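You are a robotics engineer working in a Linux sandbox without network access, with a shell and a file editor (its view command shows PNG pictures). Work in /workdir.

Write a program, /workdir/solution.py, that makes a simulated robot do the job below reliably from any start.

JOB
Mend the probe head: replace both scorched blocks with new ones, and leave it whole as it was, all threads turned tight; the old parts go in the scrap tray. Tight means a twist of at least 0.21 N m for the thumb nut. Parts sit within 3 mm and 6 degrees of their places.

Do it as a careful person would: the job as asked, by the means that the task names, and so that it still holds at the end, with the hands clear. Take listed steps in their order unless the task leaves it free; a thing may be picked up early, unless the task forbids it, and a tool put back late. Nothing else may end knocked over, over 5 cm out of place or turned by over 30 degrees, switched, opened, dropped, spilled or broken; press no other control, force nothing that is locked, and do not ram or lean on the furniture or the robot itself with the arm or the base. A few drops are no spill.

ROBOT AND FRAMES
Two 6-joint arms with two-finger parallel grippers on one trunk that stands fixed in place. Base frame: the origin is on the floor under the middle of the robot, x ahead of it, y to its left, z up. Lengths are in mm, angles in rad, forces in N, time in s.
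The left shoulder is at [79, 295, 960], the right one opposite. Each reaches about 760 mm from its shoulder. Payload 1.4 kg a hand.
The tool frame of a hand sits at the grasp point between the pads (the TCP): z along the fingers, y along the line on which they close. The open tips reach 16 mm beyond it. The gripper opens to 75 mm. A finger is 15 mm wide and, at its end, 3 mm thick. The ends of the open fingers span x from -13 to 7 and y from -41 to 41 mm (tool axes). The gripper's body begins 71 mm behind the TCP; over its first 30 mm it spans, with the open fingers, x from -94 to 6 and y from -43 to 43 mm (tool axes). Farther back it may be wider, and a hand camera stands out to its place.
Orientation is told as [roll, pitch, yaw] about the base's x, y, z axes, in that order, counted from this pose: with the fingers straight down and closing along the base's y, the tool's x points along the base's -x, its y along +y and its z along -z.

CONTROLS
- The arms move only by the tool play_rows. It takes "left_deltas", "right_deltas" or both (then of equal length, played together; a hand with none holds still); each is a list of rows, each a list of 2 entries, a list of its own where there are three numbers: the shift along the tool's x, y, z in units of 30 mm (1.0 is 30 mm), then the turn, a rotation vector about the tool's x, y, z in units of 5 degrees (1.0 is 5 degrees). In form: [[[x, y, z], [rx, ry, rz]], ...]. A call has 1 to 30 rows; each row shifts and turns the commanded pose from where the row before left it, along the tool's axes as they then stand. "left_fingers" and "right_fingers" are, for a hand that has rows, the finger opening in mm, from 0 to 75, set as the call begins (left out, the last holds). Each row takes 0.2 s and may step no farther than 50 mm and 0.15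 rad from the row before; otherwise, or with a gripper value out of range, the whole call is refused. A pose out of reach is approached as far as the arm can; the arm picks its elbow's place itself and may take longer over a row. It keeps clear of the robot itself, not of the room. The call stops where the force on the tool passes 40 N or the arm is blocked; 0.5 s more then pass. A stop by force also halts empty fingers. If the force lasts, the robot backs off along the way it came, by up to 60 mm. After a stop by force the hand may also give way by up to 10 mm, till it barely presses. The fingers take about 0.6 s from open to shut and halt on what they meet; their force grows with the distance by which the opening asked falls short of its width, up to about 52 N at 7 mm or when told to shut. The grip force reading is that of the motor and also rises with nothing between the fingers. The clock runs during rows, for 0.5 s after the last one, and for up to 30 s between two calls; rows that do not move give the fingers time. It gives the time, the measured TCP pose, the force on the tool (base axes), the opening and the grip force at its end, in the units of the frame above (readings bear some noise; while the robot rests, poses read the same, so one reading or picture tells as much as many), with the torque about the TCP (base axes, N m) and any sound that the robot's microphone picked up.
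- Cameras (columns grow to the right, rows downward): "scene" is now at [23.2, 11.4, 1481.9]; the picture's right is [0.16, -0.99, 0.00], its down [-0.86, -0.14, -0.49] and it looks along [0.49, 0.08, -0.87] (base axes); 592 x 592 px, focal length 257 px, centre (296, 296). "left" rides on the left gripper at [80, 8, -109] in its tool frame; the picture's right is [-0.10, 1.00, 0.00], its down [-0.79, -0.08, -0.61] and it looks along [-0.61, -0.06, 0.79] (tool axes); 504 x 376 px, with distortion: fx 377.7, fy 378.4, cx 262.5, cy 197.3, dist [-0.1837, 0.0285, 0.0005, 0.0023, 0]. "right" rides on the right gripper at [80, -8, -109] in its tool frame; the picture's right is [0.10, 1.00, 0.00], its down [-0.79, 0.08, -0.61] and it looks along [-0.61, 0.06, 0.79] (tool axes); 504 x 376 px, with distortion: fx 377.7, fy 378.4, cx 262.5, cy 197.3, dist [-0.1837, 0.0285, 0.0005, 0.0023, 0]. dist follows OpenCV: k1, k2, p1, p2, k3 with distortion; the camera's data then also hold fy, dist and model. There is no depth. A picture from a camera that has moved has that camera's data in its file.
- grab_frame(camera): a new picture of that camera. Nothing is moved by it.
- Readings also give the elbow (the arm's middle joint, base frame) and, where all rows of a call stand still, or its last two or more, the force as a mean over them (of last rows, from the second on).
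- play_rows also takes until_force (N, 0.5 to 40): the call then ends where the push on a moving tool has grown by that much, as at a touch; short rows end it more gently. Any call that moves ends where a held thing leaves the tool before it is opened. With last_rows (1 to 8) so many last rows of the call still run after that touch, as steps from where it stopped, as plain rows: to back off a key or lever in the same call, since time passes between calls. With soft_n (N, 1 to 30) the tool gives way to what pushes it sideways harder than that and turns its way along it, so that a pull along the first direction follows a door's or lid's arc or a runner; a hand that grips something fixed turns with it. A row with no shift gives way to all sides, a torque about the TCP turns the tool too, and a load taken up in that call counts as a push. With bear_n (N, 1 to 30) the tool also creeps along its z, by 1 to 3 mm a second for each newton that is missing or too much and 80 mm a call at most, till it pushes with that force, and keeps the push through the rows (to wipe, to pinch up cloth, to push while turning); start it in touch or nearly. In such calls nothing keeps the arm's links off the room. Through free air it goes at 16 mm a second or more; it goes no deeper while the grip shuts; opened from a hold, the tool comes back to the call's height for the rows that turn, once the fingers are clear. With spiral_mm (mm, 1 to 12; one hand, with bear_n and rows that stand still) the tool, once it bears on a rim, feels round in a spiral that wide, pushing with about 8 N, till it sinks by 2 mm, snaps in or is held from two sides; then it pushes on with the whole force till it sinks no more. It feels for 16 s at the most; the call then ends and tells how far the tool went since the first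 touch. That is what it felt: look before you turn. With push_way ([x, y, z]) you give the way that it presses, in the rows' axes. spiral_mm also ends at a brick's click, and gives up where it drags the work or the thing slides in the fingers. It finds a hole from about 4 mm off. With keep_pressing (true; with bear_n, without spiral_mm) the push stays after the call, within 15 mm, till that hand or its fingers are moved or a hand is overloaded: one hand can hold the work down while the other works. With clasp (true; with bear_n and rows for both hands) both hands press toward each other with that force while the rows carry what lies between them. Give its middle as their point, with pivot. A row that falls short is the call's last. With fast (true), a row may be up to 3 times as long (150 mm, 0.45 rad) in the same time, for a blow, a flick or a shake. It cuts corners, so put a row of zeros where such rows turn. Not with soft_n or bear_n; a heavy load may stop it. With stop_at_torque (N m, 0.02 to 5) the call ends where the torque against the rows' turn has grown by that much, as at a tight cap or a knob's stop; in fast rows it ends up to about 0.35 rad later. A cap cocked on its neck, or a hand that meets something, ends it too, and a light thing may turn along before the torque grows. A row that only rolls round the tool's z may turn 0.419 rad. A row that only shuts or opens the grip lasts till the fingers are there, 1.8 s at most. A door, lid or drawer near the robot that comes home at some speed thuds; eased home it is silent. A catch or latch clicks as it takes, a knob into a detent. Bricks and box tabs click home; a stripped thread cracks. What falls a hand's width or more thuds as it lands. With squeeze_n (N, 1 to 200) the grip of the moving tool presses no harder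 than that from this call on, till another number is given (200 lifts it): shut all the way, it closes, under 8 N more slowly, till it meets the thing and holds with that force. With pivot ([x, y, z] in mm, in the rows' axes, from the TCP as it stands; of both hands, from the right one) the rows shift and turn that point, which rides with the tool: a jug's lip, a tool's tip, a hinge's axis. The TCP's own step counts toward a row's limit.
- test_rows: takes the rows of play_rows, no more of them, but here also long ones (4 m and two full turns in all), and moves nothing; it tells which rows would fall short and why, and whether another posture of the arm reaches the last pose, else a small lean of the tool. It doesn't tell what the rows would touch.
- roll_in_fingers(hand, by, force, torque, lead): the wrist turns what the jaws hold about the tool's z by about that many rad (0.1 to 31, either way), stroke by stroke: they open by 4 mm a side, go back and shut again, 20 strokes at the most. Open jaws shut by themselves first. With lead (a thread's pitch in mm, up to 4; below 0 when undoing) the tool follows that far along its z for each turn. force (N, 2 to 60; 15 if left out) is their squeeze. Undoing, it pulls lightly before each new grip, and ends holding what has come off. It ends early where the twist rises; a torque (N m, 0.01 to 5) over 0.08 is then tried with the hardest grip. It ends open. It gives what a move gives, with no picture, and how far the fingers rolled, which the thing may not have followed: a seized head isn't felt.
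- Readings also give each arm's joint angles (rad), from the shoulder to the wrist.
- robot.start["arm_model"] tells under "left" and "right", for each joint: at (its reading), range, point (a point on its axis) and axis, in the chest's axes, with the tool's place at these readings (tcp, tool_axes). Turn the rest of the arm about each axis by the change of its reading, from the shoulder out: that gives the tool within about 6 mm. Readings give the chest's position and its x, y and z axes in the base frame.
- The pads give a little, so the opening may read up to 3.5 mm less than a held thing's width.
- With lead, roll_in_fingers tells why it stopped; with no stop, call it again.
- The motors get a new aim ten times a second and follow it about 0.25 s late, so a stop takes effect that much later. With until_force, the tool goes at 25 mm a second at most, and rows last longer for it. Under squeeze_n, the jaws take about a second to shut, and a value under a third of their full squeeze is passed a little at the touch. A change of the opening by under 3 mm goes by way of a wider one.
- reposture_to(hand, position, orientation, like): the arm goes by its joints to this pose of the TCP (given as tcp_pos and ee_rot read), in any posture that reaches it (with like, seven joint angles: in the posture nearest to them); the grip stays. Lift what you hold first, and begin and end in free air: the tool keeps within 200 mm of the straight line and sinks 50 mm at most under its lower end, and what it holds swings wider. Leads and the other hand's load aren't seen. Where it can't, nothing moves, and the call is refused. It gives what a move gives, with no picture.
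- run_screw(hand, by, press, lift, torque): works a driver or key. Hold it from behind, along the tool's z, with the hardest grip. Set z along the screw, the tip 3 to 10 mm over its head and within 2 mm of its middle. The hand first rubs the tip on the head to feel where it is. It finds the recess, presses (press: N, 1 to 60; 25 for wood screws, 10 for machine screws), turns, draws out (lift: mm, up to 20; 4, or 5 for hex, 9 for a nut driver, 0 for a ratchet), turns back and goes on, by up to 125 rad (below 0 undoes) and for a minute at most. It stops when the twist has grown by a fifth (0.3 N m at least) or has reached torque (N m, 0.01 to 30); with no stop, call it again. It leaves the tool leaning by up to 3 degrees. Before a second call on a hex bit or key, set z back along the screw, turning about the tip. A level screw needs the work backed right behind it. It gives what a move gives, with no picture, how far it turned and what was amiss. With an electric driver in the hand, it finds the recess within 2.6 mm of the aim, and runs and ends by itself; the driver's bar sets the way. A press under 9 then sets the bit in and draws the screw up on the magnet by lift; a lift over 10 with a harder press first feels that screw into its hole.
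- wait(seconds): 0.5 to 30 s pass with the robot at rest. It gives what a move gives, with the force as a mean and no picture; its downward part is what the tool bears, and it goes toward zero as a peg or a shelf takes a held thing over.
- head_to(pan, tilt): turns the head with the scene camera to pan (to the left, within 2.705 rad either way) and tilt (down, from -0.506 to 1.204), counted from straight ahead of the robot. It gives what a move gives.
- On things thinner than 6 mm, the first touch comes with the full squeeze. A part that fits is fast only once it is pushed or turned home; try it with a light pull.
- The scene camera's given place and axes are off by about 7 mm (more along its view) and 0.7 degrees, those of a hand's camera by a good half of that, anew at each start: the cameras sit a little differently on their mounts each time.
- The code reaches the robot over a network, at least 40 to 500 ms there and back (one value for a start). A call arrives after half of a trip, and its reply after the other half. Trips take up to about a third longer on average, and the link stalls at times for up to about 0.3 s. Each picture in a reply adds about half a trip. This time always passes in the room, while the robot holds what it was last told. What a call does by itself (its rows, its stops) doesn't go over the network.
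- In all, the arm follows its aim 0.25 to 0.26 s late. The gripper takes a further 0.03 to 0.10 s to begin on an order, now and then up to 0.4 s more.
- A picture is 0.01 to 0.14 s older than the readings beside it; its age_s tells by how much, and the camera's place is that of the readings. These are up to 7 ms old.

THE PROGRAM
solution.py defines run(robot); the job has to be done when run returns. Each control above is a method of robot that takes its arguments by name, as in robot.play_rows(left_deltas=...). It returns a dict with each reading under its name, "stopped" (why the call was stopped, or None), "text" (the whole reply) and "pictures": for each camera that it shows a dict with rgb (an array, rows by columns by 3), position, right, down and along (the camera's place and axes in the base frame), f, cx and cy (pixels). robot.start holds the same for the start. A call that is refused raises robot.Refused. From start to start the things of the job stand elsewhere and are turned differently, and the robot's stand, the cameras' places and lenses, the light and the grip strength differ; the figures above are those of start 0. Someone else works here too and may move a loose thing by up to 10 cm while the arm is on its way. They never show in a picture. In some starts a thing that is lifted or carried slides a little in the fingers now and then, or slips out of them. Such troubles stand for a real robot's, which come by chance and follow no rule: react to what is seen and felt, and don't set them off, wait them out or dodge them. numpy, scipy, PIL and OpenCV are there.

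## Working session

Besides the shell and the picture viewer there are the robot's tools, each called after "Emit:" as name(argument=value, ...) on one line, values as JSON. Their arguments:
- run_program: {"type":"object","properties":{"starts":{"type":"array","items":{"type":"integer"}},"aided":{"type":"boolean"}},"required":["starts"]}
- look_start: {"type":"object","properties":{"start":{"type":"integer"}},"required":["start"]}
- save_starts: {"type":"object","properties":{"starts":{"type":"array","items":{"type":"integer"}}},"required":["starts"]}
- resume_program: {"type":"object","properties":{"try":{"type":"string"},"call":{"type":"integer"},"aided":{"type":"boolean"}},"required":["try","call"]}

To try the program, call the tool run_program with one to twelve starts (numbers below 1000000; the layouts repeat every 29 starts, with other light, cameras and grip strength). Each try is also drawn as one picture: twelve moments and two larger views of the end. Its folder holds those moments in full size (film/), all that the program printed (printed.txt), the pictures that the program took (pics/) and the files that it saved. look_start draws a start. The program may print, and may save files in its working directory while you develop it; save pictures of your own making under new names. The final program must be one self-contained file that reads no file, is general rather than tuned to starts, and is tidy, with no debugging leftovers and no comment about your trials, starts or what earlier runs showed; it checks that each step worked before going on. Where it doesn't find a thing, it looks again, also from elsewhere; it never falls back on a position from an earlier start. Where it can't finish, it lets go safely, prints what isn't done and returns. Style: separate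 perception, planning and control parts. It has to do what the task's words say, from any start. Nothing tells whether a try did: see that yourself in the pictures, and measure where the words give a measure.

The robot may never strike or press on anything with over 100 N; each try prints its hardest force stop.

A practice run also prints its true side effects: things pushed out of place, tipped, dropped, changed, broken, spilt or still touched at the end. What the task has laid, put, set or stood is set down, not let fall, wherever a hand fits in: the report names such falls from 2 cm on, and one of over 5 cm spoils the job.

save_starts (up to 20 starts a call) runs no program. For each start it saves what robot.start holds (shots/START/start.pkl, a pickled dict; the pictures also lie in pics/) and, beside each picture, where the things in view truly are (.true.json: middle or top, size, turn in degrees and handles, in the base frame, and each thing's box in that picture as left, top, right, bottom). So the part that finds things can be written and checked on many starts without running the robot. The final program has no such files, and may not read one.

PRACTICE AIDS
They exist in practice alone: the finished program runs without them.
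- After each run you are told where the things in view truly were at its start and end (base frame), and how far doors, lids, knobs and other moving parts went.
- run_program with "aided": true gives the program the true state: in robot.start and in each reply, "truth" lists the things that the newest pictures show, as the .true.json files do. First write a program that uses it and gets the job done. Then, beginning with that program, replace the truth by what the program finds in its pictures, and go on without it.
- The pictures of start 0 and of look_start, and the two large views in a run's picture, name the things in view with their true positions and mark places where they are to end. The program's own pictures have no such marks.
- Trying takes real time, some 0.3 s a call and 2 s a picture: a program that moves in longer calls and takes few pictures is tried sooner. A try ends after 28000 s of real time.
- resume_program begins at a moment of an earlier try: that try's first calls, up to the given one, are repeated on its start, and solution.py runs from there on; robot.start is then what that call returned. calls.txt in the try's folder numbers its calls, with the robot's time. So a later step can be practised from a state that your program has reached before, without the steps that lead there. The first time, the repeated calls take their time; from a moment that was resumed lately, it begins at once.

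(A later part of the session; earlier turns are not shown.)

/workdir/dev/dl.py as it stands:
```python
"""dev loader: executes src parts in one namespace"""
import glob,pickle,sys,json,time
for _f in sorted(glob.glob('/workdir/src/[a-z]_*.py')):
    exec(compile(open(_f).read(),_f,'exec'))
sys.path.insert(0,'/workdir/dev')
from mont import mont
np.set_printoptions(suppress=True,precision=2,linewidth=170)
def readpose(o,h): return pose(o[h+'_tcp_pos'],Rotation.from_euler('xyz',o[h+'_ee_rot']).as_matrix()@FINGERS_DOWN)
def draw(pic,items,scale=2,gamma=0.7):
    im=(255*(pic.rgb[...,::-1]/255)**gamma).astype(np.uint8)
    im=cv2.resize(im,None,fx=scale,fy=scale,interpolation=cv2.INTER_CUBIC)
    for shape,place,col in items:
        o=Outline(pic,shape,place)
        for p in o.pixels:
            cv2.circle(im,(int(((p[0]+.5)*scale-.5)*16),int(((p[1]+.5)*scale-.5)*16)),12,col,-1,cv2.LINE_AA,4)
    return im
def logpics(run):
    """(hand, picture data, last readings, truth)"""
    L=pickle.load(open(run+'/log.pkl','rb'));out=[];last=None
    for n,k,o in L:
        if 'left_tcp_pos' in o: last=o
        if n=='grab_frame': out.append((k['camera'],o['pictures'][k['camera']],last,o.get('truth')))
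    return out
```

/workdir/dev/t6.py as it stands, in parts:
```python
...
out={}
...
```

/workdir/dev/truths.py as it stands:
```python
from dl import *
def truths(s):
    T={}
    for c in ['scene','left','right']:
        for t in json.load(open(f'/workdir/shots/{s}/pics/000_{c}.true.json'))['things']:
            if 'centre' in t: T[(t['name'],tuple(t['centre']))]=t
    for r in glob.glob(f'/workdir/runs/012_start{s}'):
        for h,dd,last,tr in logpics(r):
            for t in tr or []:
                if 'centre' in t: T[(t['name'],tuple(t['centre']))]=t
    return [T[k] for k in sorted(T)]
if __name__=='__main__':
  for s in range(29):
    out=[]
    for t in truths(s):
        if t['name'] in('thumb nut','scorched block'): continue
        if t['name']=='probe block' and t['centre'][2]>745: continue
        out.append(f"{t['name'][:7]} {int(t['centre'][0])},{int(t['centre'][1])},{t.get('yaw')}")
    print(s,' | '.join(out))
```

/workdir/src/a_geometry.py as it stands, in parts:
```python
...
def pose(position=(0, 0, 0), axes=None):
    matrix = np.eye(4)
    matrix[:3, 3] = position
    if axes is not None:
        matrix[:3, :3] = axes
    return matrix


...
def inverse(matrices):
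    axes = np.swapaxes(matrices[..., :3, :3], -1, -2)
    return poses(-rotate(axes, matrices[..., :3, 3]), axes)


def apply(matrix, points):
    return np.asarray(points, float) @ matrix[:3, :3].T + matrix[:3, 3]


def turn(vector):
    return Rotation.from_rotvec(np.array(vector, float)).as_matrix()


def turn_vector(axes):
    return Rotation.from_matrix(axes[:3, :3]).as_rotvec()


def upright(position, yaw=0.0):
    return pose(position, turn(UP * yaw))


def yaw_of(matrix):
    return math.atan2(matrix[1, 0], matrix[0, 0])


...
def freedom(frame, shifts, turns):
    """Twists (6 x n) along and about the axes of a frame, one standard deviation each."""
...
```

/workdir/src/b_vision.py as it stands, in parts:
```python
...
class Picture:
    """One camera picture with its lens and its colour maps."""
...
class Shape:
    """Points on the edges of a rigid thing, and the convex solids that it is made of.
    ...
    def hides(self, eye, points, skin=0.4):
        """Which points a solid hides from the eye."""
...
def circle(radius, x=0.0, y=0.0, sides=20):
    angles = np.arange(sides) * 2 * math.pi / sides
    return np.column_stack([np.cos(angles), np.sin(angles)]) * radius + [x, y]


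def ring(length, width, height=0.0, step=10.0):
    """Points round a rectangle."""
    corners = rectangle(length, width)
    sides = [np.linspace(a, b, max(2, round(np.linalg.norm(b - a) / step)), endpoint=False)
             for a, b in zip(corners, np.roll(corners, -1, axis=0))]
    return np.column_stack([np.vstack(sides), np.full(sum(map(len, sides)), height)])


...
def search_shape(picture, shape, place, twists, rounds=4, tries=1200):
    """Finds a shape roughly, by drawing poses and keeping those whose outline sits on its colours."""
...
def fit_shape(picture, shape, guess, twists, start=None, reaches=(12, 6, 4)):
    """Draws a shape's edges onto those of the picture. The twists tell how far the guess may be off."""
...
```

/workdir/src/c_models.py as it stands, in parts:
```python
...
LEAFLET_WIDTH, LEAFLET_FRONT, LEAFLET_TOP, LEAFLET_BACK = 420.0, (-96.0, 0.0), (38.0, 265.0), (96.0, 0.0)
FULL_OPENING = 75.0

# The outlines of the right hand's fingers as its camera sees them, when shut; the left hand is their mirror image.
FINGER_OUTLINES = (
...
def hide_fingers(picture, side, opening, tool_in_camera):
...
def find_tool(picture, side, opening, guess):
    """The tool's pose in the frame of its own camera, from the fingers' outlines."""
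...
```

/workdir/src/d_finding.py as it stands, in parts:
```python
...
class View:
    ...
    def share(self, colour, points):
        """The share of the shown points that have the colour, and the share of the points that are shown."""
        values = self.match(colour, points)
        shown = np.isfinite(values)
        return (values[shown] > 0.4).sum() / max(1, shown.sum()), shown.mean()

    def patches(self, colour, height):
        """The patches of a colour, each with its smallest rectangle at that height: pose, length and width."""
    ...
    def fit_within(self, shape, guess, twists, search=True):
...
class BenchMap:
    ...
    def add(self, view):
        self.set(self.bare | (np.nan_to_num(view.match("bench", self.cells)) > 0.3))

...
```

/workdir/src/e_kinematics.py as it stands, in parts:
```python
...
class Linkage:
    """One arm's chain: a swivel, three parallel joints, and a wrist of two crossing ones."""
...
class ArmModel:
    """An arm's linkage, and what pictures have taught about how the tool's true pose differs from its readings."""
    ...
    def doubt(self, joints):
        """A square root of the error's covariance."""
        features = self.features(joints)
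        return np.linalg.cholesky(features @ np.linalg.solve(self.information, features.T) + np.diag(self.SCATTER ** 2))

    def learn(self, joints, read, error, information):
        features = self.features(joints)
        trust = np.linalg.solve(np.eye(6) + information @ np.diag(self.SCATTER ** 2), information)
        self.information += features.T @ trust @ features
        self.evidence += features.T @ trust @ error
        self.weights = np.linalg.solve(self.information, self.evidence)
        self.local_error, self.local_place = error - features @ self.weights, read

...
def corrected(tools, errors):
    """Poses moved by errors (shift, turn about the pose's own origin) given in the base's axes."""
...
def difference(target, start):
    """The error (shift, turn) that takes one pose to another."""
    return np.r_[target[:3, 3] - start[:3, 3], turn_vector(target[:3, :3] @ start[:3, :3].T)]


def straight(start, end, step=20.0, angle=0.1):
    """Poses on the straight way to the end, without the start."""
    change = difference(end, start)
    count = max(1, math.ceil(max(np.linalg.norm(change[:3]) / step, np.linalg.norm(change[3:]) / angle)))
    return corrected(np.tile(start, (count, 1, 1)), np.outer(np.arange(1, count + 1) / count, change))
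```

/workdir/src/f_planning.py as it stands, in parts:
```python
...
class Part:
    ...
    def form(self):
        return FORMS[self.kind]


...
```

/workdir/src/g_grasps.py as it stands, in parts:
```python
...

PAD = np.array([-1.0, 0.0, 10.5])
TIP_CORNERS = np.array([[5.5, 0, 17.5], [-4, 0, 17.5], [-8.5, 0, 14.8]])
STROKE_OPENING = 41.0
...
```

```bash
cd /workdir/src; cat > h_arm.py <<'E'
# =============================================================================
# Control, part 1: moving one arm and keeping track of where its hand truly is
# =============================================================================

ROW_SHIFT, ROW_TURN, ROWS_PER_CALL = 30.0, 5 * DEG, 30


class Trouble(Exception):
    """A step did not work out."""


class Link:
    """The robot, with its newest readings."""

    def __init__(self, robot):
        self.robot, self.readings = robot, robot.start

    def call(self, name, **arguments):
        try:
            reply = getattr(self.robot, name)(**arguments)
        except self.robot.Refused as refusal:
            raise Trouble(f"{name} was refused: {refusal}") from refusal
        if "left_tcp_pos" in reply:
            self.readings = reply
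        return reply

    def picture(self, camera):
        return Picture(self.call("grab_frame", camera=camera)["pictures"][camera])


class Arm:
    """One arm. Poses are true ones in the base frame, unless they are called read or commanded."""

    def __init__(self, link, side):
        self.link, self.side = link, side
        start = link.robot.start
        chest = pose(start["chest position"], Rotation.from_matrix(np.transpose(start["chest axes"])).as_matrix())
        self.model = ArmModel(side, Linkage(start["arm_model"][side], chest))
        self.command = self.read()
        self.tool_in_camera = inverse(Picture(start["pictures"][side]).given_pose) @ self.read()
        self.parked, self.calibrated = False, False
        self.load, self.hold, self.width = None, None, 0.0

    def reading(self, name):
        return np.array(self.link.readings[f"{self.side}_{name}"], float)

    def joints(self):
        return self.reading("joint angles")[self.model.linkage.used]

    def opening(self):
        return float(self.reading("gripper_width"))

    def read(self):
        axes = Rotation.from_euler("xyz", self.reading("ee_rot")).as_matrix() @ FINGERS_DOWN
        return pose(self.reading("tcp_pos"), axes)

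    def where(self):
        return corrected(self.read(), self.model.error(self.joints(), self.read()))

    def camera(self):
        return self.where() @ inverse(self.tool_in_camera)

    def picture(self):
        picture = self.link.picture(self.side)
        hide_fingers(picture, self.side, self.opening(), self.tool_in_camera)
        return picture

    def find_fingers(self):
        """Learns where the camera sits on the hand. Tells whether it could."""
        fit = find_tool(self.link.picture(self.side), self.side, self.opening(), self.tool_in_camera)
        if fit.support > 0.5:
            self.tool_in_camera = fit.place
        return fit.support > 0.5

    def fix_on(self, picture, shape, place, hint=None):
        """Finds the hand's true pose from a picture of a shape whose place is known. Tells whether it could."""
        root = self.model.doubt(self.joints()) * 1.5
        axes = self.camera()[:3, :3].T
        shifts, turns = axes @ root[:3], axes @ root[3:]
        twists = np.vstack([shifts + np.cross(self.tool_in_camera[:3, 3], turns.T).T, turns])
        guess = inverse(self.camera()) @ place
        fits = [fit_shape(picture, shape, guess, twists)]
        if fits[0].support < 0.62 or np.abs(turns).max() > DEG:
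            fits.append(fit_shape(picture, shape, guess, twists, search_shape(picture, shape, guess, twists)))
        if hint is not None:
            fits.append(fit_shape(picture, shape, guess, twists, inverse(self.camera()) @ hint))
        fit = max(fits, key=lambda each: each.support)
        if fit.support < 0.45 or fit.count < 25:
            return False
        error = difference(place @ inverse(fit.place) @ self.tool_in_camera, self.read())
        scale = np.linalg.inv(root)
        self.model.learn(self.joints(), self.read(), error, scale.T @ (fit.information - np.eye(6)) @ scale)
        return True

    def lag(self):
        """How far the command is ahead of the hand: a shift and a turn."""
        return difference(self.command, self.read())

    def anchor(self):
        """In free air the command lies close to the reading: draws the reckoned command back to that."""
        limits = np.r_[[3.0] * 3, [0.6 * DEG] * 3]
        self.command = corrected(self.read(), np.clip(self.lag(), -limits, limits))

    def play(self, commands, fingers=None, **options):
        """Runs the commanded pose through the given ones. Gives the reason if that ended early, else None."""
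        self.parked = False
        for first in range(0, len(commands), ROWS_PER_CALL):
            rows, reached = [], self.command
            for command in commands[first:first + ROWS_PER_CALL]:
                step = inverse(reached) @ command
                rows.append([(step[:3, 3] / ROW_SHIFT).tolist(), (turn_vector(step) / ROW_TURN).tolist()])
                reached = command
            arguments = {f"{self.side}_deltas": rows, **options}
            if fingers is not None:
                arguments[f"{self.side}_fingers"] = float(min(fingers, FULL_OPENING))
            reply = self.link.call("play_rows", **arguments)
            self.command = reached
            if reply["stopped"] or "out of reach" in reply["text"]:
                self.command = self.read()
                return reply["stopped"] or "the pose is out of reach"
        return None

    def follow(self, way, pause=0, longest=0.14, **options):
        """Moves through true poses, after some rows of rest for the fingers."""
        commands = self.model.aim(np.array(way))[0]
        lead_in = straight(self.command, commands[0], 45, longest)
        return self.play([self.command] * pause + list(lead_in) + list(commands[1:]), **options)

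    def move(self, target, step=20.0, **options):
        return self.play(straight(self.command, self.model.aim(target)[0], step), **options)

    def nudge(self, change, step=20.0, **options):
        """Moves the commanded pose by a shift and a turn, whatever the hand is doing."""
        change = np.r_[change, 0, 0, 0][:6]
        return self.play(straight(self.command, corrected(self.command, change), step), **options)

    def settle(self, target, within=0.8, angle=0.7 * DEG, tries=5, height=None):
        """Leads the command on until the hand, which trails it, is at the target. Only for free air."""
        for _ in range(tries):
            miss = difference(target, self.where())
            if (np.linalg.norm(miss[:2]) < within and abs(miss[2]) < (height or within)
                    and np.linalg.norm(miss[3:]) < angle):
                return True
            if np.abs(self.lag()[:3] + miss[:3]).max() > 14 or self.nudge(miss * 0.9):
                return False
        return False

    def set_fingers(self, opening):
        return self.play([self.command], fingers=opening)

    def holds(self):
        return self.load is not None and self.opening() > 0.55 * self.width
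E
cat >> d_finding.py <<'E'


def top_points(form):
    """Points on the top of a part's body, a little inside its edges."""
    top = form.middle[2] + form.size[2] / 2
    if form.size[0] == form.size[1]:
        return np.column_stack([circle(0.35 * form.size[0]), np.full(20, top)])
    return ring(form.size[0] - 5, form.size[1] - 5, top, 5)


def fit_resting(view, form, guess, others, shift=4.0, height=1.2, yaw=6 * DEG):
    """Fits a part that stands near a guess, among other solids; None if it isn't there."""
    shape = Shape().add(form.shape).add(others, inverse(guess), only_hiding=True)
    round_part = form.size[0] == form.size[1]
    fit = view.fit(shape, guess, (shift, shift, height), (0.3 * DEG, 0.3 * DEG, 0 if round_part else yaw))
    points = apply(fit.place, top_points(form))
    coloured, shown = view.share(form.colour, points[~others.hides(view.camera[:3, 3], points)].reshape(-1, 3))
    return fit if fit.support > 0.45 and fit.count > 10 and coloured > 0.5 and shown > 0.3 else None


def find_resting(view, form, floor_at, others):
    """Every part of this form that the picture shows standing. floor_at tells the height that a place has."""
    found, (length, width, _) = [], form.size
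    for patch in view.patches(form.colour, form.middle[2] + 5):
        if not (0.6 * length < patch.length < 1.25 * length + 35 and 0.5 * width < patch.width < 1.25 * width + 25):
            continue
        middle = patch.place[:3, 3] + UP * floor_at(patch.place[:3, 3])
        if others.hides(view.camera[:3, 3], middle[None] + form.middle)[0]:
            continue
        turns = (0,) if length == width or length > 2 * width else np.arange(0, 180, 30) * DEG
        fits = [fit_resting(view, form, upright(middle, yaw_of(patch.place) + angle), others, 4, 1.2, 10 * DEG)
                for angle in turns]
        fit = max(filter(None, fits), key=lambda each: each.support, default=None)
        if fit and all(np.linalg.norm(fit.place[:3, 3] - other.place[:3, 3]) > 15 for other in found):
            found.append(fit)
    return found


def fit_held(view, form, tool, hold):
    """Fits a part between the fingers, where it can only slide and swing. Gives its pose in the tool's frame."""
    twists = freedom(inverse(view.camera) @ tool @ pose(PAD), (2.5, 0.5, 2.0), (0.8 * DEG, 3 * DEG, 0.8 * DEG))
    fit = view.fit_within(form.shape, tool @ hold, twists)
    return inverse(tool) @ fit.place if fit.support > 0.45 and fit.count > 8 else None
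E
python - <<'E'
p='g_grasps.py';s=open(p).read()
s=s.replace('PAD = np.array([-1.0, 0.0, 10.5])\n','')
open(p,'w').write(s)
p='c_models.py';s=open(p).read()
s=s.replace('FULL_OPENING = 75.0\n','FULL_OPENING = 75.0\nPAD = np.array([-1.0, 0.0, 10.5])\n')
open(p,'w').write(s)
E
cd ../dev; cat > t15.py <<'E'
from ba import *
import inspect
print(open('/workdir/dev/ba.py').read())
print(open('/workdir/dev/t6.py').read())
E
python t15.py
```

```text
from dl import *
def bundle(make,par,free,views,iters=8,reaches=(6,4),verbose=True):
    """views: list of [pic,guess,twists,place]; make(par)->Shape with constant point count"""
    for it in range(iters):
        S=make(par); D=[]
        for k in free:
            p=dict(par);p[k]+=0.01;S2=make(p)
            if len(S2.points)!=len(S.points):
                p[k]-=0.02;S2=make(p);D.append(-(S2.points-S.points)*100)
            else: D.append((S2.points-S.points)*100)
        D=np.stack(D,1)
        H=np.eye(len(free))*0.05;b=np.zeros(len(free));sup=[];rs=[]
        for v in views:
            pic,g,tw,pl=v
            f=fit_shape(pic,S,g,tw,pl,reaches=(6,)); v[3]=f.place
            o=Outline(pic,S,f.place); reach=reaches[0] if it<iters//2 else reaches[1]
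            off,st=o.edges_near(pic,reach)
            w=st*np.exp(-.5*(off/(reach/2.5))**2); w/=w.sum(1,keepdims=True)+.12
            W=w.sum(1); r=(w*off).sum(1)/np.maximum(W,1e-6)
            A=np.einsum('na,nak->nk',o.across,pic.motion(o.points,tw))
            dP=D[o.index]@f.place[:3,:3].T
            B=np.einsum('na,nka->nk',o.across,(pic.project(o.points[:,None]+.01*dP)-o.pixels[:,None])*100)
            Haa=(A.T*W)@A+np.eye(A.shape[1])*2;Hab=(A.T*W)@B
            H+=(B.T*W)@B-Hab.T@np.linalg.solve(Haa,Hab); b+=(B.T*W)@r-Hab.T@np.linalg.solve(Haa,(A.T*W)@r)
            sup.append(W.mean());rs.append(np.sqrt((W*r*r).sum()/W.sum()))
        d=np.linalg.solve(H,b)
        for k,x in zip(free,d): par[k]+=float(np.clip(x,-2,2))
    sd=np.sqrt(np.diag(np.linalg.inv(H)))
    if verbose: print('support',np.mean(sup).round(2),'rms',np.mean(rs).round(2),' '.join(f'{k}={par[k]:.2f}({s:.2f})' for k,s in zip(free,sd)))
    return par
def ortho(pic,place,z,x=(-150,150),y=(-80,60),s=5):
    X,Y=np.meshgrid(np.arange(x[0],x[1],1/s),np.arange(y[1],y[0],-1/s))
    P=apply(place,np.stack([X,Y,0*X+z],-1)); px=pic.project(P).astype(np.float32)
    im=cv2.remap(pic.rgb,px[...,0],px[...,1],cv2.INTER_CUBIC)
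    im=(255*(np.clip(im[...,::-1],0,255)/255)**.7).astype(np.uint8).copy()
    for a in range(int(np.ceil(x[0]/10))*10,x[1],10):
        for b in range(int(np.ceil(y[0]/10))*10,y[1],10):
            cv2.circle(im,(int((a-x[0])*s),int((y[1]-b)*s)),2 if a%50==0 or b%50==0 else 1,(0,0,255) if a%50==0 or b%50==0 else (255,255,0),-1)
    return im
def crude(pic):
    pic.hidden=cv2.dilate(((pic.smooth.max(2)<50)&(np.arange(376)[:,None]>135)).astype(np.uint8),np.ones((3,3)))>0

from dl import *
from xlib import Kin
from scipy.optimize import least_squares
S=base_shape().add(plate_shape(),pose([0,0,33]))
for x in STUD_X: S.add(nut_shape(),pose([x,0,41]))
out={}
for run,hs,c in[('006_start14',('right','left'),(389,35)),('006_start1',('right',),(424.3,0)),('006_start4',('right',),(459.6,-35.4))]:
    LL=pickle.load(open(f'runs/{run}/log.pkl','rb'));st=LL[0][2]
    F=upright([*c,720],-45*DEG)
    for hand in hs:
        K=Kin(st['arm_model'][hand]);D=[];tools=[]
        P=[p for p in logpics('runs/'+run) if p[0]==hand]
        for h,d,o,t in P[:5]:
            pic=Picture(d);f=find_tool(pic,h,o[h+'_gripper_width'],inverse(pic.given_pose)@readpose(o,h));tools.append(f.place)
        print(run,hand,'tool',np.mean(tools,0)[:3,3],np.std(tools,0)[:3,3])
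        tool=pose(np.mean(tools,0)[:3,3],Rotation.from_matrix(np.array(tools)[:,:3,:3]).mean().as_matrix())
        for h,d,o,t in P:
            pic=Picture(d);hide_fingers(pic,h,75,tool)
            T=readpose(o,h);g=tool@inverse(T)@F;tw=freedom(tool,7,3*DEG)
            f=fit_shape(pic,S,g,tw,search_shape(pic,S,g,tw))
            Tt=F@inverse(f.place)@tool
            q=np.array(o[h+'_joint angles']);J=K.fk(q,True)[2]
            e=np.r_[Tt[:3,3]-T[:3,3],turn_vector(Tt@inverse(T))]
            print(round(f.support,2),int(f.count),e[:3],e[3:]/DEG,q[K.idx])
            if f.support>.6: D.append((q,T,Tt,e,J))
        out[run,hand]=(K,D)
pickle.dump(out,open('v/err.pkl','wb'))
```

```bash
cd /workdir; ls -la src; tail -50 src/d_finding.py | head -20
```

```text
total 84
drwxr-xr-x 2 agent agent  4096 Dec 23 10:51 .
drwxr-xr-x 9 agent agent  4096 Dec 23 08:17 ..
-rw-r--r-- 1 agent agent  2975 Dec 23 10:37 a_geometry.py
-rw-r--r-- 1 agent agent 15565 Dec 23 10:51 b_vision.py
-rw-r--r-- 1 agent agent  7154 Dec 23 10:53 c_models.py
-rw-r--r-- 1 agent agent 10264 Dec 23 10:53 d_finding.py
-rw-r--r-- 1 agent agent  8009 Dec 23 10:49 e_kinematics.py
-rw-r--r-- 1 agent agent 10207 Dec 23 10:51 f_planning.py
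-rw-r--r-- 1 agent agent  6216 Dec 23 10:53 g_grasps.py
-rw-r--r-- 1 agent agent  6940 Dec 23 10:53 h_arm.py
        self.distance = cv2.distanceTransform(smooth, cv2.DIST_L2, 5)[1:-1, 1:-1] * self.CELL

    def room(self, points):
        """How far each point is from anything that isn't bare bench."""
        index = np.rint((np.asarray(points)[..., :2] - self.corner) / self.CELL).astype(int)
        index = np.clip(index, 0, np.array(self.bare.shape) - 1)
        return self.distance[index[..., 0], index[..., 1]]


def top_points(form):
    """Points on the top of a part's body, a little inside its edges."""
    top = form.middle[2] + form.size[2] / 2
    if form.size[0] == form.size[1]:
        return np.column_stack([circle(0.35 * form.size[0]), np.full(20, top)])
    return ring(form.size[0] - 5, form.size[1] - 5, top, 5)


def fit_resting(view, form, guess, others, shift=4.0, height=1.2, yaw=6 * DEG):
    """Fits a part that stands near a guess, among other solids; None if it isn't there."""
    shape = Shape().add(form.shape).add(others, inverse(guess), only_hiding=True)
```

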